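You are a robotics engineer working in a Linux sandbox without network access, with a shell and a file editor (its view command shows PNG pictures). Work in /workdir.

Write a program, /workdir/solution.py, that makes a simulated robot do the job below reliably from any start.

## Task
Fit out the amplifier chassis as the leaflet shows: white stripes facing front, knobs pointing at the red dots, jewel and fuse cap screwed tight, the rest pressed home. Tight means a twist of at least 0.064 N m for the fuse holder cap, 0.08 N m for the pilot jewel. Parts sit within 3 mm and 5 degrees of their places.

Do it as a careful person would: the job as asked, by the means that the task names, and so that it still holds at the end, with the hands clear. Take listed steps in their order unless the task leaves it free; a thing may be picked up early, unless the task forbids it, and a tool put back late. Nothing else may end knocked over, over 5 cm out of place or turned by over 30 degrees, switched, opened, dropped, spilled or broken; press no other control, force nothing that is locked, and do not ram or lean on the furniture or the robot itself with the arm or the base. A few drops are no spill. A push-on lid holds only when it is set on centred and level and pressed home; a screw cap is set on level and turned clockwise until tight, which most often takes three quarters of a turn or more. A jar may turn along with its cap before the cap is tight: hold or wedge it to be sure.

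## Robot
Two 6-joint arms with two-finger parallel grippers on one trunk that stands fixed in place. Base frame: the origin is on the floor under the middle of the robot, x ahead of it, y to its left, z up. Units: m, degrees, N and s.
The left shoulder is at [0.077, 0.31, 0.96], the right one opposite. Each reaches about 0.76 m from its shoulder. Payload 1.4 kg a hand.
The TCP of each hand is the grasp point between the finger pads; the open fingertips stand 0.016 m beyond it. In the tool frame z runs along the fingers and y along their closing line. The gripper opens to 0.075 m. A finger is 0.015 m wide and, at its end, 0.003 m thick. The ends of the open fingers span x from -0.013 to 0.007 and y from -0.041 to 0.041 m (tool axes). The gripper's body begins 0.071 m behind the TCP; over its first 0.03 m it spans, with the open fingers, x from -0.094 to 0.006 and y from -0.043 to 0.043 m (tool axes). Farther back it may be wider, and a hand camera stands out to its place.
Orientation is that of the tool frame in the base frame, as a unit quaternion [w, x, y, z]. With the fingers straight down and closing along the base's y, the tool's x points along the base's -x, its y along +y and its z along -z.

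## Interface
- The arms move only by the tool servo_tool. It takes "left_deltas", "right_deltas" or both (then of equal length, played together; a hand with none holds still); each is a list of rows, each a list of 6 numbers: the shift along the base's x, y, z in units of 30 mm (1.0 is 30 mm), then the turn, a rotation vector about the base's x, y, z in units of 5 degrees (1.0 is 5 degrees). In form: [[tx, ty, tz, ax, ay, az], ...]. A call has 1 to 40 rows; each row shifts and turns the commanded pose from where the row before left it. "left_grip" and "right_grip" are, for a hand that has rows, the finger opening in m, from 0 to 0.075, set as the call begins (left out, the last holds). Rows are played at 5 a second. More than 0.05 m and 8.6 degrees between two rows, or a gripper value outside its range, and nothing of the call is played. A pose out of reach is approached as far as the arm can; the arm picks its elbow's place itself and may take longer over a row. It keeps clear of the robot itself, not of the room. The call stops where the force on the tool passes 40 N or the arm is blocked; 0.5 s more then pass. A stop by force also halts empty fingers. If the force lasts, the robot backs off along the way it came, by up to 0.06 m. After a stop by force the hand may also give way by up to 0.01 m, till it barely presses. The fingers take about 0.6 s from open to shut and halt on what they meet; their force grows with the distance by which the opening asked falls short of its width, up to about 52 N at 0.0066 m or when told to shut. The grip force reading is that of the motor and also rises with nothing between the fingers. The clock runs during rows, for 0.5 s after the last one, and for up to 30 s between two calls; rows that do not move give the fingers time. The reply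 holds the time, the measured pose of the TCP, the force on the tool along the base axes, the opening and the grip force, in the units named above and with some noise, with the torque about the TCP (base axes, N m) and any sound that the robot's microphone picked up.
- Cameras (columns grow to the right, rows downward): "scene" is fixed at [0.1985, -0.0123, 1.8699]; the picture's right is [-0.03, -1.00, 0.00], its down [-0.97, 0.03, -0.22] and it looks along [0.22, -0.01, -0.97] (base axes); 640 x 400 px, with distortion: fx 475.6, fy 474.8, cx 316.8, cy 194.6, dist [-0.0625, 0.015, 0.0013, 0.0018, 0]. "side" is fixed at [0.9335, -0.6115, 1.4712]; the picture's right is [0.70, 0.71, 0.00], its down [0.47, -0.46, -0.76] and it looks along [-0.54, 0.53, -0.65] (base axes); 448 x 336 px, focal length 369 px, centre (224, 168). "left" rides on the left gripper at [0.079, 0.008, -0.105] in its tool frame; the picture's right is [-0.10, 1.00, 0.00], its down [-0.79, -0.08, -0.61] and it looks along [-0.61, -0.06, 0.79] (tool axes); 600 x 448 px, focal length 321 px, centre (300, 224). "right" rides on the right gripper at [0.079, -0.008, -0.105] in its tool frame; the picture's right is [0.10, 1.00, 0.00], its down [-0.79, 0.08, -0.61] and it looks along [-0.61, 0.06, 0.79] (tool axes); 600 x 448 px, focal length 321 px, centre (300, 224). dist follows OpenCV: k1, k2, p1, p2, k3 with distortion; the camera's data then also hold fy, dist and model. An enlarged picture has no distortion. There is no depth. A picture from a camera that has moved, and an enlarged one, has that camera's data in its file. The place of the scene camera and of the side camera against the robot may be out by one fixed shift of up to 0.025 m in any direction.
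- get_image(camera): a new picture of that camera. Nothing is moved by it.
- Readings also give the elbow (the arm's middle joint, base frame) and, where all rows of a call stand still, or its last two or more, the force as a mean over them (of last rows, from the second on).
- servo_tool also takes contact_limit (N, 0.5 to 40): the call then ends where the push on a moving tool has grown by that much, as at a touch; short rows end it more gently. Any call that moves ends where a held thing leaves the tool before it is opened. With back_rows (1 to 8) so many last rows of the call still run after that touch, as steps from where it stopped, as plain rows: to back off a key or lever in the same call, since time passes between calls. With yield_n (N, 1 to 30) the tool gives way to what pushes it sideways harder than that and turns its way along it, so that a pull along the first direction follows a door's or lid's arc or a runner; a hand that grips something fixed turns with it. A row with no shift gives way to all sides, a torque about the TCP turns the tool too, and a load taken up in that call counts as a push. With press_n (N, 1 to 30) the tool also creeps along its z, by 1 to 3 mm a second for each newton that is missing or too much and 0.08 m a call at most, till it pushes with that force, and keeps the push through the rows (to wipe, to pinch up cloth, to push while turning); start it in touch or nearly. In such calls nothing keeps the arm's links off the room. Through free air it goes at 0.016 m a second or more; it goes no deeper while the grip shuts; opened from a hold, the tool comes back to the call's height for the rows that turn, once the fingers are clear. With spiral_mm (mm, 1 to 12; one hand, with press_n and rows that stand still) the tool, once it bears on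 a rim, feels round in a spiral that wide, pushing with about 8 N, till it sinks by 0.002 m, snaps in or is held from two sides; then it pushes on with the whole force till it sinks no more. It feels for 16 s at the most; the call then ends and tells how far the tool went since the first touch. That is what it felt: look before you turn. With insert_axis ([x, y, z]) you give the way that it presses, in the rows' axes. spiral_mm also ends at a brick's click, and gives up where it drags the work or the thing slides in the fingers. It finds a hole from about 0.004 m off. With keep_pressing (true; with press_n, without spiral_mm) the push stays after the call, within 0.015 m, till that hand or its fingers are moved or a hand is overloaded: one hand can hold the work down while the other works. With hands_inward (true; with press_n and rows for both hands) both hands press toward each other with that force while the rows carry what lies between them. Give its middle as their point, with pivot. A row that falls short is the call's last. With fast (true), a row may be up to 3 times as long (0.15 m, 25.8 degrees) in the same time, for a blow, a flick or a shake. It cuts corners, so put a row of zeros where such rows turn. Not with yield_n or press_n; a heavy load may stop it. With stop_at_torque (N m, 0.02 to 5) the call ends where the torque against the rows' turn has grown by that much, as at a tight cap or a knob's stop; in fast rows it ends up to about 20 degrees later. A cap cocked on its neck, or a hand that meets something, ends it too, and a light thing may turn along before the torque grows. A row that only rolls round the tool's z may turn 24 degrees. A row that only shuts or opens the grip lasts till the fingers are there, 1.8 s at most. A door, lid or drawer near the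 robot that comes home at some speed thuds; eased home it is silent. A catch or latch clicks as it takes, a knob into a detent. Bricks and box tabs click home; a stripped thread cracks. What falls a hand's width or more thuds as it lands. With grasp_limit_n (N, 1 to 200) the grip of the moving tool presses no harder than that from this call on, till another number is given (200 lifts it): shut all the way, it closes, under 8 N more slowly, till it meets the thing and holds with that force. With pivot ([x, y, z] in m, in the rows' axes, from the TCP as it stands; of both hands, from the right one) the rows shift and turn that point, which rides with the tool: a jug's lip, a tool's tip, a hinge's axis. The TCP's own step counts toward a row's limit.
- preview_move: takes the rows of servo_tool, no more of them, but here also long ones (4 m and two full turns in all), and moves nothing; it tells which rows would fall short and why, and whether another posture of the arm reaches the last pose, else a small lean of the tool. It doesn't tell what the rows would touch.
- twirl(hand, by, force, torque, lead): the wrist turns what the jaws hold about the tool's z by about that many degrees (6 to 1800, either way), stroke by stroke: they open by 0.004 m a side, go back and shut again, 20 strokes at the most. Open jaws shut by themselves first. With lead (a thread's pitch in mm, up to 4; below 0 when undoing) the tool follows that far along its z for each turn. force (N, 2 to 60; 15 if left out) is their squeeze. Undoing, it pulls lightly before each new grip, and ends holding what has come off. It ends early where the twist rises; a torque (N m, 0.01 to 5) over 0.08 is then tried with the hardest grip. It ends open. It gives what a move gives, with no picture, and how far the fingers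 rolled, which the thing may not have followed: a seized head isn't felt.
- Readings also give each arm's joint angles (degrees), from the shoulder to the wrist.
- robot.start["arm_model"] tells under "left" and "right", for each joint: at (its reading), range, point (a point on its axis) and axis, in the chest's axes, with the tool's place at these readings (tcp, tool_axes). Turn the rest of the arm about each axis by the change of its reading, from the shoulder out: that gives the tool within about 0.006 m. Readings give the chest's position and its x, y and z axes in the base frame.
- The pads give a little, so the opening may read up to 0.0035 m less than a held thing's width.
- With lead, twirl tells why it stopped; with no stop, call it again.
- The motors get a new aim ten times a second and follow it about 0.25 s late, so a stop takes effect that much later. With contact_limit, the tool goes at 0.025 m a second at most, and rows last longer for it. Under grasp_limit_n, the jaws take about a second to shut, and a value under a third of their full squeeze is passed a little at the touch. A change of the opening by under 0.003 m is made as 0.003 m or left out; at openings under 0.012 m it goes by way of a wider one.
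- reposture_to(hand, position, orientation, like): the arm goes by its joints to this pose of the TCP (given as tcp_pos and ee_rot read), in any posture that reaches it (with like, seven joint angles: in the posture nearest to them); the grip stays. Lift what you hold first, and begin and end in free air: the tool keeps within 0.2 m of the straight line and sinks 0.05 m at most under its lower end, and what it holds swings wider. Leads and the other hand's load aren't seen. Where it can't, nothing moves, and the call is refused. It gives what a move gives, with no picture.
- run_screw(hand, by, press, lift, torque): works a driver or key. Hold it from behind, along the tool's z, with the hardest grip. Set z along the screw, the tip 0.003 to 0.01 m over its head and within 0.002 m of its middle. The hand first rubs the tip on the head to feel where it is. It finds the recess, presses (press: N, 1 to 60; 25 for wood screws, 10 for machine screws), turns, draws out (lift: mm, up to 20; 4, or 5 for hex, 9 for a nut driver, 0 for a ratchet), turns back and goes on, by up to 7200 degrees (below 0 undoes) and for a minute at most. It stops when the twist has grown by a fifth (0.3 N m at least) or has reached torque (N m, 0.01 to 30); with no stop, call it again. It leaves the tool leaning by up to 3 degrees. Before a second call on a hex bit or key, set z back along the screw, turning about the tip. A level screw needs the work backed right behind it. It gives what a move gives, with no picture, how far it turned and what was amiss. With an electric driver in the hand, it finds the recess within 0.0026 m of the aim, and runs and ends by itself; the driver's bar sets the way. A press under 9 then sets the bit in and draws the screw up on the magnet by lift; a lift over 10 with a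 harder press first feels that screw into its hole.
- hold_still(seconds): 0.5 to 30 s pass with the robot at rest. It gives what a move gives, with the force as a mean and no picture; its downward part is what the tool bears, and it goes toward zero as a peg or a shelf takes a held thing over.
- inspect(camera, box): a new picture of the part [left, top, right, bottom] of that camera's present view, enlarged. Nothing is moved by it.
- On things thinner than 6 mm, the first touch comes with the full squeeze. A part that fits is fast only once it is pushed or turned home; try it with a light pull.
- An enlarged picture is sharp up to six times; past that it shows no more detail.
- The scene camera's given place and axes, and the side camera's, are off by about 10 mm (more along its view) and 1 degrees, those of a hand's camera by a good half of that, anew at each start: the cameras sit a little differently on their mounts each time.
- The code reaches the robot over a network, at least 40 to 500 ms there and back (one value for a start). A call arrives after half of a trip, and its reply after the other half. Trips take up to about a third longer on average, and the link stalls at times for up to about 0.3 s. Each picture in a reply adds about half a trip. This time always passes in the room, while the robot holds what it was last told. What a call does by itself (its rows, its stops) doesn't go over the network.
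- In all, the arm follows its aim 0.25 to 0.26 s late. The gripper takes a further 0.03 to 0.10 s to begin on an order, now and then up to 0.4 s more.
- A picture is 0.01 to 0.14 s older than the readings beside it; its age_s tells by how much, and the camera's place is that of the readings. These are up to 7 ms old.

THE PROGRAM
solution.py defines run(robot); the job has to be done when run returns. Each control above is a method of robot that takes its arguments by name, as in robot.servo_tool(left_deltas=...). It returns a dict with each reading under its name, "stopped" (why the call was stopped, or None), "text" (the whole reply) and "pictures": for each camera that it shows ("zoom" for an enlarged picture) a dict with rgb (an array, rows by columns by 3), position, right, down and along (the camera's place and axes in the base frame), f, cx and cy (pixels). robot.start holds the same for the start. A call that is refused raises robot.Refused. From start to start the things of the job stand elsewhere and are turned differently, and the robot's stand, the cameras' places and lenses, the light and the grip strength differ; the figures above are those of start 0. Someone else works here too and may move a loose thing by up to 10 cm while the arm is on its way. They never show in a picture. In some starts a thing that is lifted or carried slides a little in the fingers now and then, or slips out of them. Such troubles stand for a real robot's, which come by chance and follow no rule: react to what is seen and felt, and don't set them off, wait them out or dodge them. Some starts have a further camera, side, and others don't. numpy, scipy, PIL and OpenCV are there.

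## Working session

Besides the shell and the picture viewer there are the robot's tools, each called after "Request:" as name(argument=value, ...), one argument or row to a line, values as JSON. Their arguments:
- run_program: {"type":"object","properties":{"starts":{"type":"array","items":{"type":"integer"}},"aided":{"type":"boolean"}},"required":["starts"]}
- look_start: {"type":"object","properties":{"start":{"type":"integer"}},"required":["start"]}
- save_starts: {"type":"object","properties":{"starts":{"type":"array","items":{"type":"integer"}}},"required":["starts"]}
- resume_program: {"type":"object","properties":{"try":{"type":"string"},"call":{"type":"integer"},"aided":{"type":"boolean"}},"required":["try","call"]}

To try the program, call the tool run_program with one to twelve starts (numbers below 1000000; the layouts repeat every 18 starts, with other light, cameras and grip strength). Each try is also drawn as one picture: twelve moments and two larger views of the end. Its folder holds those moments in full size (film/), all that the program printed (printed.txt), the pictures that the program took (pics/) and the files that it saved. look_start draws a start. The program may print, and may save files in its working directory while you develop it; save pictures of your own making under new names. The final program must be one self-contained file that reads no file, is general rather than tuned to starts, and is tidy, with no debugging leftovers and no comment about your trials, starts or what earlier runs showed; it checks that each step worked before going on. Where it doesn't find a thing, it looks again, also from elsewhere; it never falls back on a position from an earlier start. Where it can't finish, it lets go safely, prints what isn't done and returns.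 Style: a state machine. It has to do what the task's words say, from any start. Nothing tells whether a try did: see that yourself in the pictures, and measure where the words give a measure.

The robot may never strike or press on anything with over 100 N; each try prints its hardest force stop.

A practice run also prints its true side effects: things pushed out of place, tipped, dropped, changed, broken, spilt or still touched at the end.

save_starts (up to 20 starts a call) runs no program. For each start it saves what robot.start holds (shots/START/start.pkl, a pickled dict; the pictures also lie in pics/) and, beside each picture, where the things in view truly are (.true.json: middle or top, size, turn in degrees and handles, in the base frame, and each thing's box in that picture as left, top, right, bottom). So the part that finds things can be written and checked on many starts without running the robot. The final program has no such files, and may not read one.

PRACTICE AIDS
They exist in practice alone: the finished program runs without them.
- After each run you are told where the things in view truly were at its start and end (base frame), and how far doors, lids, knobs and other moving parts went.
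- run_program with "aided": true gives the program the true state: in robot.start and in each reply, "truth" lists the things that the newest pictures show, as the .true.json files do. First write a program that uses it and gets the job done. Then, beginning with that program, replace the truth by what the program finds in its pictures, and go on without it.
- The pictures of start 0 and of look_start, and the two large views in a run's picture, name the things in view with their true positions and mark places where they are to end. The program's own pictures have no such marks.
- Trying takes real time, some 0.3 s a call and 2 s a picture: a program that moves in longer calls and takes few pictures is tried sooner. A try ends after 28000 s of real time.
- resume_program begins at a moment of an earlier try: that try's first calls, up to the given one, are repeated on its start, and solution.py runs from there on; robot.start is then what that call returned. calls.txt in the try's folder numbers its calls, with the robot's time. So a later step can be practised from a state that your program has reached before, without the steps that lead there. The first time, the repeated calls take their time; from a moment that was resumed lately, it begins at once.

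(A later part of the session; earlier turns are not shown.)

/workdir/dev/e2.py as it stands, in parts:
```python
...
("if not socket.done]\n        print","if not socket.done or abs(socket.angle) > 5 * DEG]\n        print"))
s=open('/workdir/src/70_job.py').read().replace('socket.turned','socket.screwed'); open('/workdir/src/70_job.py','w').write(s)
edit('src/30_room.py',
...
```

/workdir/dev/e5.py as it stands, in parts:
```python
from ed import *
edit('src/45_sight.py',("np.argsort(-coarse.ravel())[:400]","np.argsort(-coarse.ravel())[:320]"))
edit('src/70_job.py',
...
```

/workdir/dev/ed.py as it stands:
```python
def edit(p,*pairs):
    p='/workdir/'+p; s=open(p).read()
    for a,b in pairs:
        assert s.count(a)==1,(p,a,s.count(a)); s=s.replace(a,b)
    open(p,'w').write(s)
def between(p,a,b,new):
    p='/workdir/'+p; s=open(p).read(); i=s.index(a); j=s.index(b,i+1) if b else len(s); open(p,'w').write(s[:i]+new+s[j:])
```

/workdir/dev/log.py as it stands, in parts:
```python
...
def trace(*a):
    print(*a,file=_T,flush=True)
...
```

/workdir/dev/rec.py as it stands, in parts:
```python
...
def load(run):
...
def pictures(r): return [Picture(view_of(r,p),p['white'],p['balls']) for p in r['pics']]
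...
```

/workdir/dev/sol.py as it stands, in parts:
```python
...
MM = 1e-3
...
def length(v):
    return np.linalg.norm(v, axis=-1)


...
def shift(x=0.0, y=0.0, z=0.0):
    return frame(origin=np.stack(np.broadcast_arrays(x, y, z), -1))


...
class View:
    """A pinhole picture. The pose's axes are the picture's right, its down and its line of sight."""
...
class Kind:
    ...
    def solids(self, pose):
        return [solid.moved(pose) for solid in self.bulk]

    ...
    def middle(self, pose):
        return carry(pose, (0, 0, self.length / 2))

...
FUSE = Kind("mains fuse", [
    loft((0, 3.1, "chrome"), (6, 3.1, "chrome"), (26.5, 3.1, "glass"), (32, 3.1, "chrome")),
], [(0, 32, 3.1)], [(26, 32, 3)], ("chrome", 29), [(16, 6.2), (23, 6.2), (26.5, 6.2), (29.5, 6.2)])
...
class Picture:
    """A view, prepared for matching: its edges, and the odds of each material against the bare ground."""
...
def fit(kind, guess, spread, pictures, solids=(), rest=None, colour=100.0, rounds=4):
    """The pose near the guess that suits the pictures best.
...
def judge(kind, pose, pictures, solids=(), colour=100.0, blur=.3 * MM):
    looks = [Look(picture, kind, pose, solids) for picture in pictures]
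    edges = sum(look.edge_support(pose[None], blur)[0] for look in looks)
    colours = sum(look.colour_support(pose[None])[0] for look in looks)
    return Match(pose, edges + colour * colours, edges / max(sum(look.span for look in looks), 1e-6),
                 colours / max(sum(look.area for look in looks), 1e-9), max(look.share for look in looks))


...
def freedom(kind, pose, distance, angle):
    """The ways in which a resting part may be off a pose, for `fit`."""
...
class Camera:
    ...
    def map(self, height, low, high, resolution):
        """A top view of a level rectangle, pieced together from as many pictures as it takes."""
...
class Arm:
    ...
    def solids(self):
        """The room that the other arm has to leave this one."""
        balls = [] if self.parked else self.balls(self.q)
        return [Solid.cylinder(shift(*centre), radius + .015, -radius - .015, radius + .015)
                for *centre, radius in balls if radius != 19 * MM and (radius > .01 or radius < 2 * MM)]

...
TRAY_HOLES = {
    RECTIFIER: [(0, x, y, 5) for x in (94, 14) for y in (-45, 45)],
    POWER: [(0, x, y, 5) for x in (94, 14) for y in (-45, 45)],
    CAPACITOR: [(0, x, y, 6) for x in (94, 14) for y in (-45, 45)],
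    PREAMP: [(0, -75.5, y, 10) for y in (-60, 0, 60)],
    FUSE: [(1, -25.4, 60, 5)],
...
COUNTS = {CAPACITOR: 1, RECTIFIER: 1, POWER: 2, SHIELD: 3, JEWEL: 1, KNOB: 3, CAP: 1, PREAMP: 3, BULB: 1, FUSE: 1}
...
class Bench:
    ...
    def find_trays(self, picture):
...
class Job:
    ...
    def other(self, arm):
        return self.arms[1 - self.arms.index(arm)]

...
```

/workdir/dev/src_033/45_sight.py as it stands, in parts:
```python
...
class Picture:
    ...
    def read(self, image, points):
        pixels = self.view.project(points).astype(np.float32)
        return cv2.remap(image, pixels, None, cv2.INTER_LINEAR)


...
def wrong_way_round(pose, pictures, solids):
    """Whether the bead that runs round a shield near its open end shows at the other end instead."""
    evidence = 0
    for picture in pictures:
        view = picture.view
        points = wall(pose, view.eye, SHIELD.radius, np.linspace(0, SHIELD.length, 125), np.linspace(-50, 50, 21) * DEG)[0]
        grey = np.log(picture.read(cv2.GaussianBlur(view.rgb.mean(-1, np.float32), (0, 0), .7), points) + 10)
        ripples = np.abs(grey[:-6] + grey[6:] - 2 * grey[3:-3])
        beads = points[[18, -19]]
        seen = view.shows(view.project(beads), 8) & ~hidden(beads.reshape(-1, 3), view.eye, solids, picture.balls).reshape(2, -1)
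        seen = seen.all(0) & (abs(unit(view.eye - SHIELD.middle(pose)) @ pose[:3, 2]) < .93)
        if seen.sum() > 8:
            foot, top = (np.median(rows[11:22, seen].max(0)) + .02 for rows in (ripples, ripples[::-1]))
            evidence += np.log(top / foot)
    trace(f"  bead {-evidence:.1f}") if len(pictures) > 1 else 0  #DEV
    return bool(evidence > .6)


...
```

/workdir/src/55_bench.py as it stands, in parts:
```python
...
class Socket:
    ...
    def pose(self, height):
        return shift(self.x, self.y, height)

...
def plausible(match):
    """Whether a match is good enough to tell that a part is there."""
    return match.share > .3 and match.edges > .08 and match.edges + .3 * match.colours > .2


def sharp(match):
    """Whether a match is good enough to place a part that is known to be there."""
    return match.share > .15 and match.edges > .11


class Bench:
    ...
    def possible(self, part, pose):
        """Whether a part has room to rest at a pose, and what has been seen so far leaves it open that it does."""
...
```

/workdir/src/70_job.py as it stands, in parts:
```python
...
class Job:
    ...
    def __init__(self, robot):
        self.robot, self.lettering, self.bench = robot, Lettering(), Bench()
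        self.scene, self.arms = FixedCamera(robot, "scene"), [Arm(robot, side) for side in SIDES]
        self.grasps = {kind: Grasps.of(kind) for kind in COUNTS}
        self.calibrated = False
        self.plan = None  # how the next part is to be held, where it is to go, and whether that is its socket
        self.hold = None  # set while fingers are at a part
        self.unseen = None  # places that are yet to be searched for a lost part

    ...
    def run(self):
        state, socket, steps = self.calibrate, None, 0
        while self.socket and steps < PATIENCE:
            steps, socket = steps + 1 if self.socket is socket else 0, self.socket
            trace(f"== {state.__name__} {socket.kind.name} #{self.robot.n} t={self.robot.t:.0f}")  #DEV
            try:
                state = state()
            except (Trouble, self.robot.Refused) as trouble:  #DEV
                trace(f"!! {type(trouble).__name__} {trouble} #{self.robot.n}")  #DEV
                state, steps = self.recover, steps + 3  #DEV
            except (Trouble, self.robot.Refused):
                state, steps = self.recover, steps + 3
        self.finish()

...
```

View /workdir/dev/v/a.png

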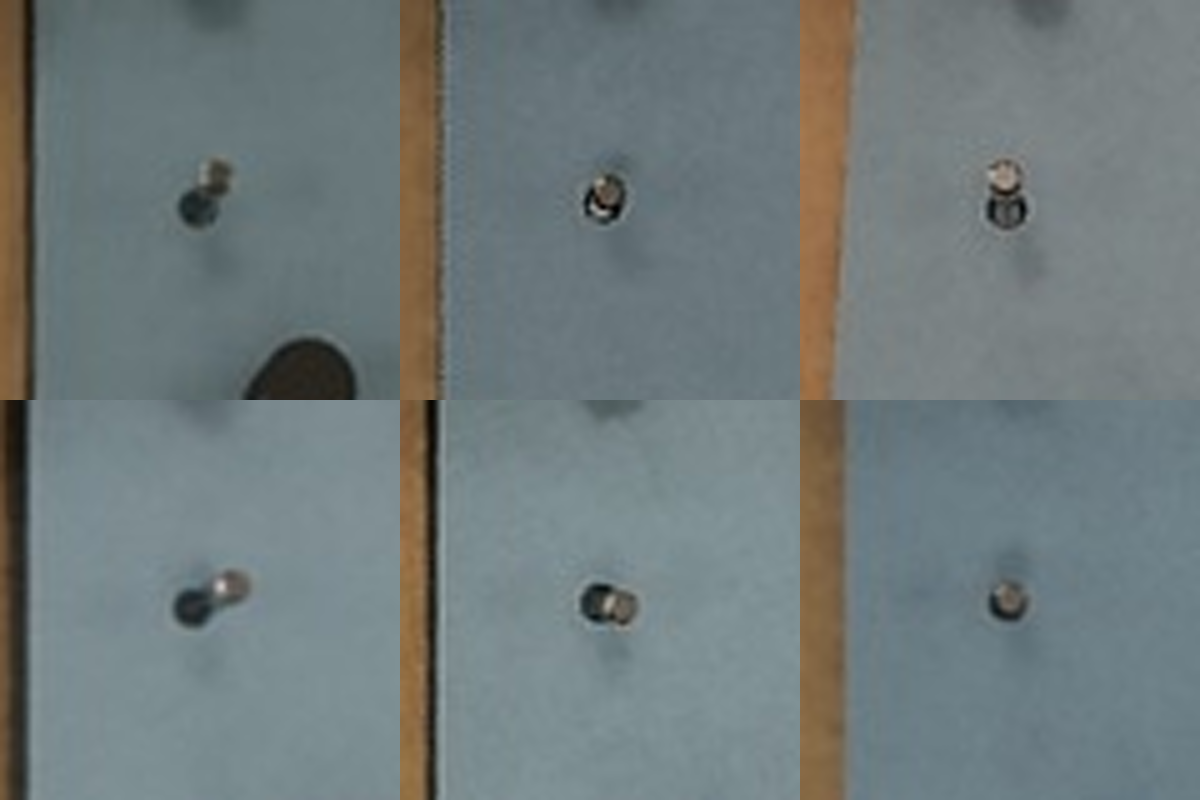

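```bash
cd /workdir/dev; export OMP_NUM_THREADS=1 OPENBLAS_NUM_THREADS=1; cat > fu.py <<'E'
from rec import *
from collections import defaultdict
D=defaultdict(list)
for run in [os.path.basename(p) for p in sorted(glob.glob('/workdir/runs/03[1-4]_*'))]:
    try: R=load(run)
    except Exception: continue
    for r in R:
        if r['name']!='seen' or not r['truths']: continue
        m=r['match']; ts=[t for t in r['truths'] if t['name']==r['K'].name]
        if len(ts)<COUNTS[r['K']] or m['share']<.4: continue
        d=min(length(r['K'].middle(m['pose'])-t['p']) for t in ts)*1e3
        scene=r['pics'][0]['pose'][2,3]>.7
        D[r['K'].name,'scene' if scene else 'hand','true' if d<12 else 'FALSE'].append((m['edges'],m['colours'],m['edges']+.3*m['colours']))
for k,v in sorted(D.items()): print(k,len(v),np.percentile(v,[0,10,50] if k[2]=='true' else [50,90,100],axis=0).T.round(2).tolist())
E
python3 fu.py | cut -c1-170
```

```text
('can capacitor', 'hand', 'FALSE') 2 [[0.11, 0.12, 0.12], [0.1, 0.38, 0.45], [0.14, 0.21, 0.23]]
('can capacitor', 'hand', 'true') 28 [[0.26, 0.32, 0.38], [0.37, 0.5, 0.63], [0.47, 0.49, 0.57]]
('can capacitor', 'scene', 'FALSE') 1 [[0.29, 0.29, 0.29], [0.9, 0.9, 0.9], [0.56, 0.56, 0.56]]
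('can capacitor', 'scene', 'true') 26 [[0.21, 0.24, 0.27], [0.74, 0.88, 0.93], [0.44, 0.51, 0.55]]
('fuse holder cap', 'hand', 'FALSE') 8 [[0.04, 0.17, 0.2], [0.31, 0.76, 0.83], [0.12, 0.37, 0.4]]
('fuse holder cap', 'hand', 'true') 44 [[0.18, 0.4, 0.55], [0.41, 0.53, 0.76], [0.45, 0.63, 0.74]]
('fuse holder cap', 'scene', 'FALSE') 2 [[0.15, 0.16, 0.16], [-0.35, -0.32, -0.32], [0.04, 0.06, 0.06]]
('fuse holder cap', 'scene', 'true') 35 [[0.25, 0.31, 0.36], [0.49, 0.69, 0.93], [0.43, 0.57, 0.63]]
('mains fuse', 'hand', 'FALSE') 51 [[0.13, 0.28, 0.35], [-0.18, 0.99, 1.0], [0.14, 0.52, 0.6]]
('mains fuse', 'hand', 'true') 43 [[0.21, 0.33, 0.5], [-0.26, -0.22, -0.16], [0.23, 0.37, 0.46]]
('mains fuse', 'scene', 'FALSE') 35 [[0.16, 0.26, 0.27], [0.38, 0.82, 1.0], [0.3, 0.43, 0.5]]
('mains fuse', 'scene', 'true') 39 [[0.24, 0.25, 0.38], [0.1, 0.15, 0.34], [0.34, 0.41, 0.5]]
('pilot bulb', 'hand', 'true') 34 [[0.34, 0.51, 0.54], [-0.07, 0.47, 0.89], [0.34, 0.73, 0.81]]
('pilot bulb', 'scene', 'true') 34 [[0.26, 0.37, 0.45], [0.1, 0.58, 0.98], [0.31, 0.55, 0.74]]
('pilot jewel', 'hand', 'true') 35 [[0.32, 0.36, 0.43], [0.02, 0.26, 0.47], [0.4, 0.48, 0.55]]
('pilot jewel', 'scene', 'true') 35 [[0.14, 0.15, 0.32], [0.18, 0.35, 0.65], [0.32, 0.36, 0.43]]
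('pointer knob', 'hand', 'true') 28 [[0.05, 0.1, 0.35], [0.37, 0.56, 0.82], [0.2, 0.26, 0.59]]
('pointer knob', 'scene', 'true') 19 [[0.2, 0.21, 0.26], [0.47, 0.57, 0.86], [0.38, 0.45, 0.52]]
('power tube', 'hand', 'FALSE') 25 [[0.01, 0.09, 0.21], [-0.66, 0.91, 0.98], [-0.18, 0.36, 0.5]]
('power tube', 'hand', 'true') 99 [[0.08, 0.25, 0.3], [0.39, 0.56, 0.69], [0.24, 0.44, 0.51]]
('power tube', 'scene', 'FALSE') 14 [[0.07, 0.08, 0.08], [0.23, 0.28, 0.29], [0.13, 0.16, 0.16]]
('power tube', 'scene', 'true') 99 [[0.09, 0.2, 0.33], [0.48, 0.55, 0.62], [0.26, 0.37, 0.52]]
('preamp tube', 'hand', 'FALSE') 45 [[0.09, 0.16, 0.21], [0.17, 0.88, 0.93], [0.12, 0.39, 0.48]]
('preamp tube', 'hand', 'true') 140 [[0.24, 0.37, 0.49], [0.18, 0.32, 0.46], [0.34, 0.54, 0.62]]
('preamp tube', 'scene', 'FALSE') 27 [[0.11, 0.19, 0.2], [0.39, 0.67, 0.81], [0.22, 0.31, 0.37]]
('preamp tube', 'scene', 'true') 141 [[0.14, 0.27, 0.32], [0.26, 0.39, 0.48], [0.26, 0.42, 0.47]]
('rectifier tube', 'hand', 'FALSE') 3 [[0.06, 0.1, 0.11], [0.73, 0.78, 0.79], [0.28, 0.33, 0.35]]
('rectifier tube', 'hand', 'true') 53 [[0.2, 0.23, 0.29], [0.36, 0.43, 0.63], [0.31, 0.36, 0.48]]
('rectifier tube', 'scene', 'true') 53 [[0.19, 0.23, 0.34], [0.46, 0.56, 0.66], [0.36, 0.41, 0.55]]
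('tube shield', 'hand', 'FALSE') 42 [[0.08, 0.23, 0.35], [0.02, 0.47, 0.63], [0.12, 0.32, 0.4]]
('tube shield', 'hand', 'true') 166 [[0.16, 0.2, 0.28], [0.02, 0.11, 0.62], [0.25, 0.32, 0.45]]
('tube shield', 'scene', 'FALSE') 6 [[0.11, 0.31, 0.43], [0.62, 0.76, 0.87], [0.28, 0.52, 0.69]]
('tube shield', 'scene', 'true') 165 [[0.13, 0.19, 0.25], [0.4, 0.51, 0.66], [0.34, 0.39, 0.44]]
```

```bash
cd /workdir/dev; export OMP_NUM_THREADS=1 OPENBLAS_NUM_THREADS=1; cat > fu.py <<'E'
from rec import *
from multiprocessing import Pool
def one(run):
    try: R=load(run)
    except Exception: return ''
    S=[r for r in R if r['name']=='search']; r=S[0]; P=pictures(r)[0]; B=Bench(); B.find_trays(P)
    hole=B.trays[1]@shift(*MM*np.array(TRAY_HOLES[FUSE][0][1:])); out=run
    maps=sorted(glob.glob(f'/workdir/runs/{run}/map*.jpg'),key=os.path.getmtime)
    maps=sorted(maps,key=lambda p:int(''.join(c for c in os.path.basename(p) if c.isdigit())))
    for path in (maps[0],maps[5],maps[-2]):
        v=P.view; Q=Picture(View(cv2.imread(path)[...,::-1].copy(),v.focal,v.centre,v.pose),r['pics'][0]['white'],r['pics'][0]['balls'])
        j=judge(FUSE,hole,[Q],B.solids(),blur=MM); m=fit(FUSE,hole,freedom(FUSE,hole,.5*MM,0),[Q],B.solids(),rounds=2)
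        out+=f' | c0 {j.colours:5.2f} e {m.edges:.2f} c {m.colours:5.2f} = {m.edges+.3*m.colours:5.2f}'
    return out
print('\n'.join(Pool(2).map(one,[os.path.basename(p) for p in sorted(glob.glob('/workdir/runs/03[34]_*'))])))
E
python3 fu.py | cut -c1-170
```

```text
multiprocessing.pool.RemoteTraceback: 
"""
Traceback (most recent call last):
  File "/workdir/dev/fu.py", line 10, in one
    for path in (maps[0],maps[5],maps[-2]):
                         ~~~~^^^
IndexError: list index out of range
"""

The above exception was the direct cause of the following exception:

Traceback (most recent call last):
  File "/workdir/dev/fu.py", line 15, in <module>
    print('\n'.join(Pool(2).map(one,[os.path.basename(p) for p in sorted(glob.glob('/workdir/runs/03[34]_*'))])))
                    ~~~~~~~~~~~^^^^^^^^^^^^^^^^^^^^^^^^^^^^^^^^^^^^^^^^^^^^^^^^^^^^^^^^^^^^^^^^^^^^^^^^^^^^^^^^
IndexError: list index out of range
```

```bash
cd /workdir/dev; export OMP_NUM_THREADS=1 OPENBLAS_NUM_THREADS=1; ls ../runs/034_start109 ../runs/034_start102| tr '\n' ' '; cat log.py | head -70
```

```text
../runs/034_start102: calls.txt film film.png map390.jpg map486.jpg map516.jpg map549.jpg map581.jpg map59.jpg map612.jpg map642.jpg pics printed.txt records.pkl solution.py trace.txt  ../runs/034_start109: calls.txt film film.png map491.jpg map52.jpg map629.jpg pics printed.txt records.pkl solution.py trace.txt import pickle, time, os, re
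np.set_printoptions(precision=4,suppress=True,linewidth=170)
_T=open('trace.txt','w'); _R=open('records.pkl','wb'); ROBOT=None
def trace(*a):
    print(*a,file=_T,flush=True)
class Logged:
    def __init__(s,r): s._r=r; s.start=r.start; s.Refused=r.Refused; s.n=0; s.t=0; s.truth=r.start.get('truth'); s.known={}; s.job=None
    def __getattr__(s,name):
        def f(**k):
            r=getattr(s._r,name)(**k); s.n+=1; s.t=r.get('t',s.t)
            if name=='inspect':
                s.truth=r.get('truth'); s.known[id(r['pictures']['zoom']['rgb'])]=s.n
            if 'heard' in r['text']: trace('   >>> #',s.n,[l for l in r['text'].splitlines() if 'heard' in l])
            return r
        return f
def truths():
    yc=round(-ROBOT.job.arms[0].model.base[1,3]/.05+6)*.05
    return [dict(t,p=np.array(t['centre'])-(.585,yc,.798)) for t in ROBOT.truth or []]
def record(name,kind,guess,match,pictures,**more):
    near=None; text=f'  {name} {kind.name}'
    if match:
        m=kind.middle(match.pose); text+=f' {(m/MM).round(1)} ax {match.pose[:3,2].round(2)} e{match.edges:.2f} c{match.colours:.2f} s{match.share:.2f}'
        if guess is not None: text+=f' moved {((m-kind.middle(guess))/MM).round(1)} {length(gap(guess,match.pose)[3:])/DEG:.0f}d'
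        ts=[t for t in truths() if t['name']==kind.name]
        if ts:
            near=min(ts,key=lambda t:length(t['p']-m)); text+=f' ERR {((m-near["p"])/MM).round(1)} tilt {np.degrees(np.arccos(match.pose[2,2])):.0f}/{near["tilt"]} yaw {near["yaw"]}'
    else: text+=' none'
    trace(text)
    pics=[]
    for p in pictures:
        if not hasattr(p,'tag'):
            p.tag=ROBOT.known.get(id(p.view.rgb)) if p.view.rgb.shape[1]<=640 else None
            if p.tag is None: p.tag=f'map{ROBOT.n}.jpg'; cv2.imwrite(p.tag,p.view.rgb[...,::-1],[1,92])
        pics.append(dict(tag=p.tag,focal=p.view.focal,centre=p.view.centre,pose=p.view.pose,white=p.white,balls=p.balls))
    if 'solids' in more: more['solids']=[(s.pose,s.half,s.radius) for s in more['solids']]
    pickle.dump(dict(name=name,kind=kind.name,n=ROBOT.n,guess=guess,match=match and vars(match),pics=pics,truth=near,truths=truths(),**more),_R); _R.flush()
START=int(re.findall(r'start(\d+)',os.getcwd())[-1])
def run(robot):
    global ROBOT
    ROBOT=Logged(robot); job=ROBOT.job=Job(ROBOT)
    only=ONLY.get(START)
    if only is not None: job.bench.sockets=[job.bench.sockets[i] for i in only]
    try: job.run()
    except Exception:
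        import traceback; trace(traceback.format_exc()); print(traceback.format_exc()[-400:])
    trace('END',ROBOT.n,ROBOT.t,'cpu',round(time.process_time()))
ONLY={}
```

```bash
cd /workdir/dev; export OMP_NUM_THREADS=1 OPENBLAS_NUM_THREADS=1; sed -i "s/for path in (maps\[0\],maps\[5\],maps\[-2\]):/for path in (maps[0],maps[-1]):/; s/out+=f' | c0/out+=f' | {os.path.basename(path)} c0/; s/03\[34\]_/03[1-4]_/" fu.py; python3 fu.py | cut -c1-170
```

```text
031_start2 | map56.jpg c0 -0.05 e 0.41 c -0.04 =  0.39 | map415.jpg c0 -0.32 e -0.05 c -0.32 = -0.15
031_start37 | map57.jpg c0 -0.03 e 0.30 c -0.01 =  0.30 | map630.jpg c0  0.01 e 0.30 c  0.03 =  0.31
031_start38 | map59.jpg c0  0.04 e 0.27 c  0.04 =  0.28 | map495.jpg c0  0.04 e 0.28 c  0.04 =  0.29
031_start43 | map57.jpg c0  0.05 e 0.39 c  0.05 =  0.40 | map689.jpg c0  0.12 e 0.37 c  0.12 =  0.41
031_start51 | map57.jpg c0  0.11 e 0.31 c  0.11 =  0.35 | map57.jpg c0  0.11 e 0.31 c  0.11 =  0.35
031_start57 | map57.jpg c0 -0.09 e 0.36 c -0.09 =  0.34 | map664.jpg c0 -0.15 e 0.34 c -0.15 =  0.29
031_start64 | map57.jpg c0  0.24 e 0.46 c  0.25 =  0.54 | map991.jpg c0  0.27 e 0.03 c  0.29 =  0.12
032_start2 | map54.jpg c0 -0.04 e 0.40 c -0.04 =  0.39 | map361.jpg c0 -0.33 e -0.03 c -0.33 = -0.13
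032_start40 | map54.jpg c0  0.24 e 0.25 c  0.25 =  0.33 | map644.jpg c0  0.26 e 0.27 c  0.26 =  0.35
032_start42 | map59.jpg c0  0.02 e 0.47 c  0.01 =  0.47 | map597.jpg c0  0.00 e 0.48 c  0.00 =  0.48
032_start44 | map57.jpg c0  0.00 e 0.46 c -0.00 =  0.46 | map1228.jpg c0 -0.41 e -0.01 c -0.41 = -0.14
032_start45 | map57.jpg c0 -0.04 e 0.50 c -0.04 =  0.48 | map259.jpg c0 -0.04 e 0.49 c -0.04 =  0.48
032_start47 | map58.jpg c0  0.52 e 0.53 c  0.51 =  0.68 | map919.jpg c0  0.46 e 0.85 c  0.52 =  1.00
032_start48 | map59.jpg c0 -0.25 e 0.40 c -0.25 =  0.32 | map762.jpg c0 -0.26 e 0.42 c -0.26 =  0.34
033_start42 | map59.jpg c0  0.01 e 0.46 c  0.01 =  0.47 | map1657.jpg c0 -0.20 e 0.06 c -0.20 =  0.00
033_start48 | map59.jpg c0 -0.25 e 0.40 c -0.25 =  0.32 | map2496.jpg c0 -0.04 e -0.09 c -0.04 = -0.10
033_start49 | map57.jpg c0  0.23 e 0.42 c  0.24 =  0.49 | map2112.jpg c0 -0.29 e 0.10 c -0.29 =  0.01
033_start52 | map57.jpg c0 -0.14 e 0.43 c -0.14 =  0.39 | map1898.jpg c0 -0.28 e 0.05 c -0.27 = -0.03
033_start54 | map57.jpg c0  0.05 e 0.31 c  0.07 =  0.33 | map2830.jpg c0 -0.14 e -0.13 c -0.14 = -0.18
033_start68 | map59.jpg c0  0.15 e 0.33 c  0.15 =  0.37 | map1191.jpg c0  0.22 e 0.38 c  0.22 =  0.45
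034_start100 | map54.jpg c0  0.13 e 0.42 c  0.15 =  0.47 | map730.jpg c0  0.20 e 0.32 c  0.21 =  0.38
034_start101 | map69.jpg c0  0.45 e 0.47 c  0.46 =  0.61 | map492.jpg c0  0.41 e 0.52 c  0.43 =  0.65
034_start102 | map59.jpg c0  0.37 e 0.39 c  0.37 =  0.50 | map642.jpg c0  0.39 e 0.42 c  0.40 =  0.54
034_start103 | map59.jpg c0  0.23 e 0.39 c  0.24 =  0.47 | map280.jpg c0  0.24 e 0.37 c  0.24 =  0.44
034_start104 | map59.jpg c0 -0.07 e 0.47 c -0.07 =  0.45 | map679.jpg c0 -0.02 e 0.50 c -0.02 =  0.49
034_start105 | map57.jpg c0  0.27 e 0.38 c  0.28 =  0.47 | map95.jpg c0  0.32 e 0.40 c  0.34 =  0.50
034_start106 | map57.jpg c0  0.29 e 0.29 c  0.31 =  0.38 | map85.jpg c0  0.26 e 0.27 c  0.28 =  0.35
034_start107 | map57.jpg c0  0.15 e 0.39 c  0.15 =  0.44 | map788.jpg c0  0.18 e 0.41 c  0.18 =  0.46
034_start108 | map59.jpg c0  0.05 e 0.35 c  0.06 =  0.37 | map501.jpg c0 -0.03 e 0.38 c -0.03 =  0.37
034_start109 | map52.jpg c0 -0.07 e 0.12 c -0.02 =  0.11 | map629.jpg c0 -0.06 e 0.11 c -0.02 =  0.10
034_start110 | map59.jpg c0  0.14 e 0.21 c  0.16 =  0.26 | map1042.jpg c0  0.06 e -0.04 c  0.06 = -0.02
034_start111 | map55.jpg c0  0.13 e 0.35 c  0.13 =  0.39 | map507.jpg c0  0.13 e 0.37 c  0.13 =  0.41
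```

```bash
cd /workdir/dev; export OMP_NUM_THREADS=1 OPENBLAS_NUM_THREADS=1; python3 - <<'E'
from ed import *
between('src/55_bench.py','        holes = [self.trays[tray]','    def possible','''        self.options = options  #DEV
        options = list(filter(plausible, options))
        for tray, *place in TRAY_HOLES.get(kind, ()):
            hole = self.trays[tray] @ shift(*MM * np.array(place))
            match = judge(kind, hole, [picture], solids, blur=MM)
            if match.share > .3 and match.colours > (-.4 if kind is FUSE else -.1):
                match = fit(kind, hole, freedom(kind, hole, .5 * MM, 0), [picture], solids, rounds=2)
                if sharp(match) if kind is FUSE else plausible(match):  # a fuse has little colour of its own
                    match.score += .03
                    options = [other for other in options if length(other.pose[:2, 3] - hole[:2, 3]) > .015] + [match]
        return max((match for match in options if self.possible(part, match.pose)), key=lambda match: match.score, default=None)

''')
E
cd ..; python3 dev/build.py log.py; cd dev; time python3 as1.py '03[34]' 2>&1 | tail -20 | cut -c1-200
```

```text
2526 lines
034_start101 tube shield at [-256. -371.  -32.] d=[2. 3. 5.] dtilt=-5 (true 69)
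034_start102 preamp tube at [-184.  418.  -48.] d=[  9. -10.   0.] dtilt=0 (true 90)
034_start104 tube shield at [  63. -303.  -38.] d=[-4.  2.  7.] dtilt=10 (true 90)
034_start111 tube shield at [  53. -366.  -34.] d=[ 3. -1. -5.] dtilt=-19 (true 87)
18 maps, cpu 27.295125952333333
real	4m13.320s
user	8m4.896s
sys	0m14.090s
```

```bash
cd /workdir; cat src/50_robot.py
```

```text
# ---------------------------------------------------------------------------------------------
# The robot: cameras and arms in the frame of the chassis
# ---------------------------------------------------------------------------------------------

ROUGH_BASE = shift(-.585, 0, -.797)


class Camera:
    """Takes enlarged pictures of places."""

    def __init__(self, robot, name):
        picture = robot.start["pictures"][name]
        self.robot, self.name = robot, name
        self.whole, self.distortion = View.of(picture), picture.get("dist", (0, 0))[:2]
        self.whites = []

    @property
    def white(self):
        """The colour of the top plate in this camera's pictures."""
        return np.median(self.whites, 0)

    def balance(self, view):
        pixels = view.project(np.stack(np.meshgrid(np.linspace(-.09, .02, 12), np.linspace(-.16, .16, 30), 0), -1))
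        u, v = pixels[view.shows(pixels)].astype(int).T
        if len(u) > 100 and len(self.whites) < 9:
            self.whites.append(np.percentile(view.rgb[v, u], 55, axis=0))

    def place(self, read=None):
        """The camera's true pose, given the one that came with its latest picture."""
        raise NotImplementedError

    def outline(self):
        """The camera's whole view from where it is now, without a new picture."""
        return self.whole.at(self.place())

    def raw_pixels(self, points):
        view = self.outline()
        flat = np.clip((view.project(points) - view.centre) / view.focal, -1.5, 1.5)
        square = (flat ** 2).sum(-1, keepdims=True)
        return view.centre + view.focal * flat * (1 + self.distortion[0] * square + self.distortion[1] * square ** 2)

    def take(self, middle, zoom):
        half = self.whole.size / zoom / 2
        middle = np.clip(middle, half, self.whole.size - half)
        box = [round(float(edge), 2) for edge in (*(middle - half), *(middle + half))]
        view = View.of(self.robot.inspect(camera=self.name, box=box)["pictures"]["zoom"])
        return view.at(self.place(view.pose))

    def shoot(self, points, most=6.0):
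        """One picture of these points, as large as it can be."""
        pixels = np.clip(self.raw_pixels(points), 0, self.whole.size)
        low, high = pixels.min(0), pixels.max(0)
        return self.take((low + high) / 2, np.clip((self.whole.size / (high - low + 6)).min(), 1.05, most))

    def map(self, height, low, high, resolution):
        """A top view of a level rectangle, pieced together from as many pictures as it takes."""
        view = self.outline()
        grid = np.stack(np.meshgrid(*np.linspace(low, high, 40).T, height), -1).reshape(-1, 3)
        zoom = np.clip(resolution * np.median(view.depth(grid)) / view.focal, 1.05, 6)
        pixels = self.raw_pixels(grid)
        pixels, step = pixels[view.shows(pixels)], .9 * view.size / zoom
        tiles = []
        if len(pixels):
            count = np.ceil((np.ptp(pixels, axis=0) + 1) / step)
            corner = (pixels.min(0) + pixels.max(0) - count * step) / 2
            tiles = [self.take(corner + (cell + .5) * step, zoom) for cell in np.unique((pixels - corner) // step, axis=0)]
        return stitch(top_view(tiles[0].eye if tiles else view.eye, height, low, high, resolution), tiles)


class FixedCamera(Camera):
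    """A camera in the room."""

    def __init__(self, robot, name):
        super().__init__(robot, name)
        self.pose = ROUGH_BASE @ self.whole.pose

    def place(self, read=None):
        return self.pose

    def register(self, lettering):
        """Finds the camera's true pose by the lettering; tells whether that worked."""
        ahead = carry(self.pose @ invert(self.whole.pose), (.58, 0, 0))[:2]
        view = self.map(0, ahead - (.2, .42), ahead + (.2, .42), 1200)
        found = lettering.locate(view, .26, np.arange(-15, 16, 3) * DEG, [1], (.03, .03))
        if found:
            self.pose = found[0] @ invert(view.pose) @ self.pose
            view = self.map(0, (-.1, -.17), (.05, .17), 2400)
            found = lettering.refine(view, (.05, .05), False)
        if found:
            self.pose = found[0] @ invert(view.pose) @ self.pose
            self.balance(view.at(found[0]))
        return bool(found)

    def robot_base(self):
        """The robot's level base frame, as far as this camera's given place tells it."""
        level = turn(2, heading(self.pose @ invert(self.whole.pose)))
        return shift(*self.pose[:3, 3] - carry(level, self.whole.eye)) @ level


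class HandCamera(Camera):
    def __init__(self, robot, arm):
        super().__init__(robot, arm.side)
        self.arm = arm

    def place(self, read=None):
        if read is not None:
            self.arm.track(read @ invert(self.arm.model.nominal_mount))
        return self.arm.tool @ self.arm.model.mount


class Arm:
    """One arm with its gripper and its camera, moved and read in true poses."""
    ROW = np.array([.03] * 3 + [5 * DEG] * 3)

    def __init__(self, robot, side):
        self.robot, self.side = robot, side
        self.origin = shift(.06, .3 * SIDES[side], .96)
        self.rest = np.array([80 * SIDES[side], -5, 75, 60, 0, 0]) * DEG
        self.camera = HandCamera(robot, self)
        self.q, self.lag, self.snaps = None, np.zeros(6), 0
        self.read(robot.start)
        self.aim, self.opening = self.reading, self.width
        self.model = ArmModel(ROUGH_BASE @ self.origin, invert(self.aim) @ self.camera.whole.pose)

    def read(self, reply):
        w, *axis = reply[self.side + "_ee_rot"]
        angle = 2 * np.arctan2(np.linalg.norm(axis), w)
        self.reply, self.width = reply, reply[self.side + "_grip_width"]
        self.snaps += any("heard" in line and "snap" in line for line in reply["text"].splitlines())
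        self.track(frame(rotation(unit(np.array(axis)) * angle), reply[self.side + "_tcp_pos"]))

    def track(self, reading):
        q = inverse(invert(self.origin) @ reading)
        if self.q is not None:
            self.lag = np.clip(self.lag + q - self.q, -ArmModel.BACKLASH, ArmModel.BACKLASH)
        self.q, self.reading = q, reading

    @property
    def tool(self):
        return self.model.tool(self.q, self.lag)

    @property
    def aimed(self):
        return inverse(invert(self.origin) @ self.aim)

    @property
    def parked(self):
        return np.abs(self.q - self.rest).max() < 5 * DEG

    @property
    def beam(self):
        return BEAM.moved(self.model.base @ invert(self.origin))

    def play(self, steps, grip=None, **options):
        """Plays steps of the aim, given in the robot's axes; the robot takes shifts in tenths of a millimetre."""
        steps = np.array(steps)
        steps[:, :3] = np.diff(steps[:, :3].cumsum(0).round(4), axis=0, prepend=0)
        if grip is not None:
            self.opening = options[self.side + "_grip"] = float(np.clip(grip, 0, .075))
        for first in range(0, len(steps), 40):
            rows = steps[first:first + 40]
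            self.read(self.robot.servo_tool(**{self.side + "_deltas": (rows / self.ROW).tolist()}, **options))
            for row in rows:
                self.aim = advance(self.aim, row)
            if self.reply["stopped"]:
                reason = self.reply["stopped"]
                self.regain()
                raise Stopped(reason)

    def regain(self):
        """Sets the aim to where the arm is; a stop, or many rows, leave it at an unknown place nearby."""
        self.aim, reply = self.reading, self.reply
        try:
            self.read(self.robot.reposture_to(hand=self.side, position=reply[self.side + "_tcp_pos"],
                                              orientation=reply[self.side + "_ee_rot"], like=reply[self.side + "_joint angles"]))
        except self.robot.Refused as refusal:  #DEV
            trace("refused", refusal)  #DEV
        except self.robot.Refused:
            pass

    def steps_through(self, angles, stretch=1):
        """Steps of the aim through these motor angles."""
        aims = [self.aim, *(self.origin @ forward(np.asarray(angles)))]
        steps = []
        for before, after in zip(aims, aims[1:]):
            step = gap(before, after)
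            count = int(max(length(step[:3]) / .048, length(step[3:]) / (8.4 * DEG)) / stretch) + 1
            steps += [step / count] * count
        return steps

    def follow(self, waypoints, **options):
        """Moves through motor angles along straight lines between them, easing in and out."""
        angles = np.array([self.q, *waypoints])
        fine = np.concatenate([np.linspace(a, b, 12, endpoint=False) for a, b in zip(angles, angles[1:])] + [angles[-1:]])
        tools = forward(fine)
        lengths = [max(length(step[:3]) / .044, length(step[3:]) / (7.8 * DEG), 1e-6) for step in map(gap, tools, tools[1:])]
        along = np.r_[0, np.cumsum(lengths)]
        speeds = np.ones(int(along[-1]) + 2)
        speeds[[0, -1]] = .5
        stations = np.cumsum(speeds) / speeds.sum() * along[-1]
        self.play(self.steps_through(np.stack([np.interp(stations, along, joint) for joint in fine.T], -1)), **options)

    def glide(self, tool, speed=.06, slack=0.0):
        """Moves along a straight line to a true pose."""
        start = self.tool
        whole = gap(start, tool)
        count = int(max(length(whole[:3]), .25 * length(whole[3:])) / (.2 * speed)) + 1
        tools = advance(start, np.linspace(0, whole, count + 1)[1:])
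        self.play(self.steps_through(self.model.motor_angles(tools) + slack))

    def approach(self, tool, way, distances):
        """Closes in on a true pose along `way`; tells by how much the joints trail their aim in doing so."""
        slack = np.zeros(6)
        for index, distance in enumerate(distances):
            station = shift(*-way * distance) @ tool
            aim = self.model.motor_angles(station) + slack
            self.play(self.steps_through([(self.aimed + aim) / 2, aim]))
            trace(f"    approach {distance / MM:.0f} off", (gap(station, self.tool) / np.repeat([MM, DEG], 3)).round(1))  #DEV
            if index and length(gap(self.tool, station)[:3]) > 8 * MM:
                raise Trouble("something is in the hand's way")
            slack += (self.aimed - self.q + self.lag - slack) * (.7 if index else 1)
        return slack

    def settle(self, tool, tolerance=MM, tries=2):
        """Shifts the aim till the tool rests at a true pose; tells how far it is still off; its height counts less."""
        def miss():
            return length(gap(self.tool, tool)[:3] * (1, 1, .5))

        for _ in range(tries):
            if miss() > tolerance:
                change = self.model.motor_angles(tool) - self.model.motor_angles(self.tool)
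                self.play(self.steps_through([self.aimed + .8 * change]))
        return miss()

    def give(self, q, force, point):
        """How far the aim has to lie beyond the motor angles q for the hand to press with forces at a point."""
        axes, lever = self.model.base[:3, :3], point - self.model.tool(q)[:3, 3]
        return np.concatenate([force @ axes, np.cross(lever, force) @ axes], -1) @ jacobian(q) / STIFFNESS

    def shove(self, q, force, point):
        """Presses down briefly, leaning the push only as far as the soft joints need to bear it."""
        lean = np.stack(np.meshgrid(*[np.linspace(-.5, .5, 21)] * 2), -1).reshape(-1, 2)
        give = self.give(q, force * np.c_[lean, -np.ones(len(lean))], point)
        strain = np.maximum((np.abs(give) / MOST_GIVE).max(1), 1) - np.minimum(joint_room(q + give), 0) / (10 * DEG)
        best = np.argmin(strain + 4 * (lean ** 2).sum(1))
        trace(f"  shove {force} lean {lean[best]} give {(give[best] / DEG).round(1)} room {joint_room(q + give[best]) / DEG:.0f}")  #DEV
        self.play(self.steps_through(q + np.outer((.2, .4, .4, 1, 1, .4, .03), give[best]), 3), fast=True)

    def grip(self, opening, force=200):
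        self.play([np.zeros(6)] * (1 if opening else 2), opening, grasp_limit_n=force)

    def balls(self, q, load=None, opening=None):
        """Balls that fill the fingers, the rest of the hand, what it holds and the arm at these motor angles."""
        hand = np.vstack([finger_balls(self.width if opening is None else opening), BODY, np.zeros((0, 4)) if load is None else load])
        return np.concatenate([carry_balls(self.model.tool(q), hand), arm_balls(self.model.base, q)], -2)

    def solids(self):
        """The room that the other arm has to leave this one."""
        balls = [] if self.parked else self.balls(self.q)
        return [Solid.cylinder(shift(*centre), radius + .015, -radius - .015, radius + .015)
                for *centre, radius in balls if radius != 19 * MM and (radius > .01 or radius < 2 * MM)]

    def route(self, goal, solids, load=None, opening=None, preferred=()):
        """Waypoints to motor angles that keep off the solids, the more so the farther from both ends; or None."""
        ends, solids = self.balls(np.array([self.q, goal]), load, opening), [*solids, self.beam]
        tight = clearance(ends, solids)

        def clear(*vias, margin=.018):
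            q = [np.linspace(a, b, 2 + int(np.abs(b - a).max() / (1.5 * DEG))) for a, b in zip(vias, vias[1:])]
            balls = self.balls(np.concatenate(q), load, opening)
            away = length(balls[:, None, 0, :3] - ends[:, 0, :3])
            return (clearance(balls, solids, .03) >= np.minimum((tight + .15 * away).min(1) - 1.5 * MM, margin)).all()

        def travel(vias):
            return np.abs(np.diff([self.q, *vias, goal], axis=0) * (1, 1, 1, .7, .7, .4)).sum()

        if joint_room(goal) < -2 * DEG:
            return None
        for vias in preferred:
            if joint_room(vias).min() > DEG and clear(self.q, *vias, goal, margin=.028):
                return [*vias, goal]
        rises = np.outer((0, 4, 8, 13, 19, 26, 35), (0, -1, 0, .6, 0, 0))
        swerves = np.random.default_rng(0).normal((0, -15, 10, 5, 0, 0), (8, 10, 15, 15, 12, 8), (40, 6))
        for detours in (rises[:1], rises, np.vstack([rises, swerves])):
            firsts, lasts = ([via for via in np.clip(end + detours * DEG, JOINT_LOW + DEG, JOINT_HIGH - DEG) if clear(end, via)]
                             for end in (self.q, goal))
            pairs = sorted(((first, last) for first in firsts for last in lasts), key=travel)
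            for first, last in pairs[:50] + pairs[50::8]:
                if clear(first, last):
                    return [first, last, goal]
        return None

    def move(self, goal, solids, load=None, opening=None, preferred=()):
        route = self.route(goal, solids, load, opening, preferred)
        if not route:
            raise Trouble("no clear way for the arm")
        self.follow(route, grip=opening)

    def outlooks(self, target, distances, solids, aside=(12 * DEG, 24 * DEG), count=8000):
        """Motor angles at which the camera has the target beside the fingers, and where the camera is then."""
        low, high = (-np.pi, 0, -np.pi, aside[0], distances[0]), (np.pi, 70 * DEG, np.pi, aside[1], distances[1])
        yaw, pitch, roll, tilt, distance = np.random.default_rng(0).uniform(low, high, (count, 5)).T
        axes = turn(2, yaw) @ turn(1, np.pi - pitch) @ turn(2, roll)
        cameras = axes @ self.model.mount @ turn(0, tilt)
        eyes = target - cameras[:, :3, 2] * distance[:, None]
        q = self.model.motor_angles(shift(*(eyes - cameras[:, :3, 3]).T) @ axes)
        able = (joint_room(q) > 8 * DEG) & (np.abs(q[:, 4]) < 62 * DEG) & (np.abs(q[:, 5]) < 95 * DEG)
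        able[able] = clearance(self.balls(q[able]), [*solids, self.beam], .04) > .03
        return q[able], eyes[able]

    def sight(self, view, found):
        """Corrects the arm's model by a pose of its camera that the lettering has given."""
        if found:
            self.model.learn(self.q, self.lag, *found[:2])
            self.camera.balance(view.at(found[0]))
```

```bash
cd /workdir/dev; export OMP_NUM_THREADS=1 OPENBLAS_NUM_THREADS=1; python3 - <<'E'
from ed import *
s=open('/workdir/src/70_job.py').read()
s=s.replace("(Trouble, self.robot.Refused)","(self.setbacks)").replace("except (self.setbacks)","except self.setbacks")
s=s.replace('''trace(f"!! {type(trouble).__name__} {trouble} #{self.robot.n}")  #DEV''','''trace(f"!! {type(trouble).__name__} {trouble} #{self.robot.n}", "" if isinstance(trouble, Trouble) else __import__("traceback").format_exc())  #DEV''')
s=s.replace('''        self.calibrated = False
        self.plan''','''        self.setbacks = (Trouble, robot.Refused, ValueError, LookupError, cv2.error)  # the last: a search with nothing to go on
        self.calibrated = False
        self.plan''')
open('/workdir/src/70_job.py','w').write(s)
edit('src/45_sight.py',('''    trace(f"  bead {-evidence:.1f}") if len(pictures) > 1 else 0  #DEV
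''','''    trace(f"  bead {-evidence:.1f}") if len(pictures) > 1 else 0  #DEV
'''))
E
grep -n "setbacks" ../src/70_job.py | cut -c1-150; cd ..; python3 dev/build.py log.py; cd dev; python3 mock.py 21 35 2>&1 | tail -4 | cut -c1-200; cd ..; python3 dev/build.py log.py; rm -rf dev/src_035; cp -r src dev/src_035; df -h /workdir | tail -1
```

```text
17:        self.setbacks = (Trouble, robot.Refused, ValueError, LookupError, cv2.error)  # the last: a search with nothing to go on
35:            except self.setbacks as trouble:  #DEV
38:            except self.setbacks:
458:            except self.setbacks:
461:            with suppress(self.setbacks):
463:            with suppress(self.setbacks):
2527 lines
21 done 17 t=1904 calls 1004 cpu 51 calibrate:73 survey:165 choose:4 pick:299 put_down:68 seat:730 inspect:56 fasten:252 tick_off:0 drag:19 screw:227
35 done 17 t=1863 calls 1000 cpu 45 calibrate:75 survey:142 choose:5 pick:275 put_down:61 seat:726 inspect:50 fasten:288 tick_off:0 screw:232
2527 lines
/dev/vda        252G  9.8G   72G  13% /
```

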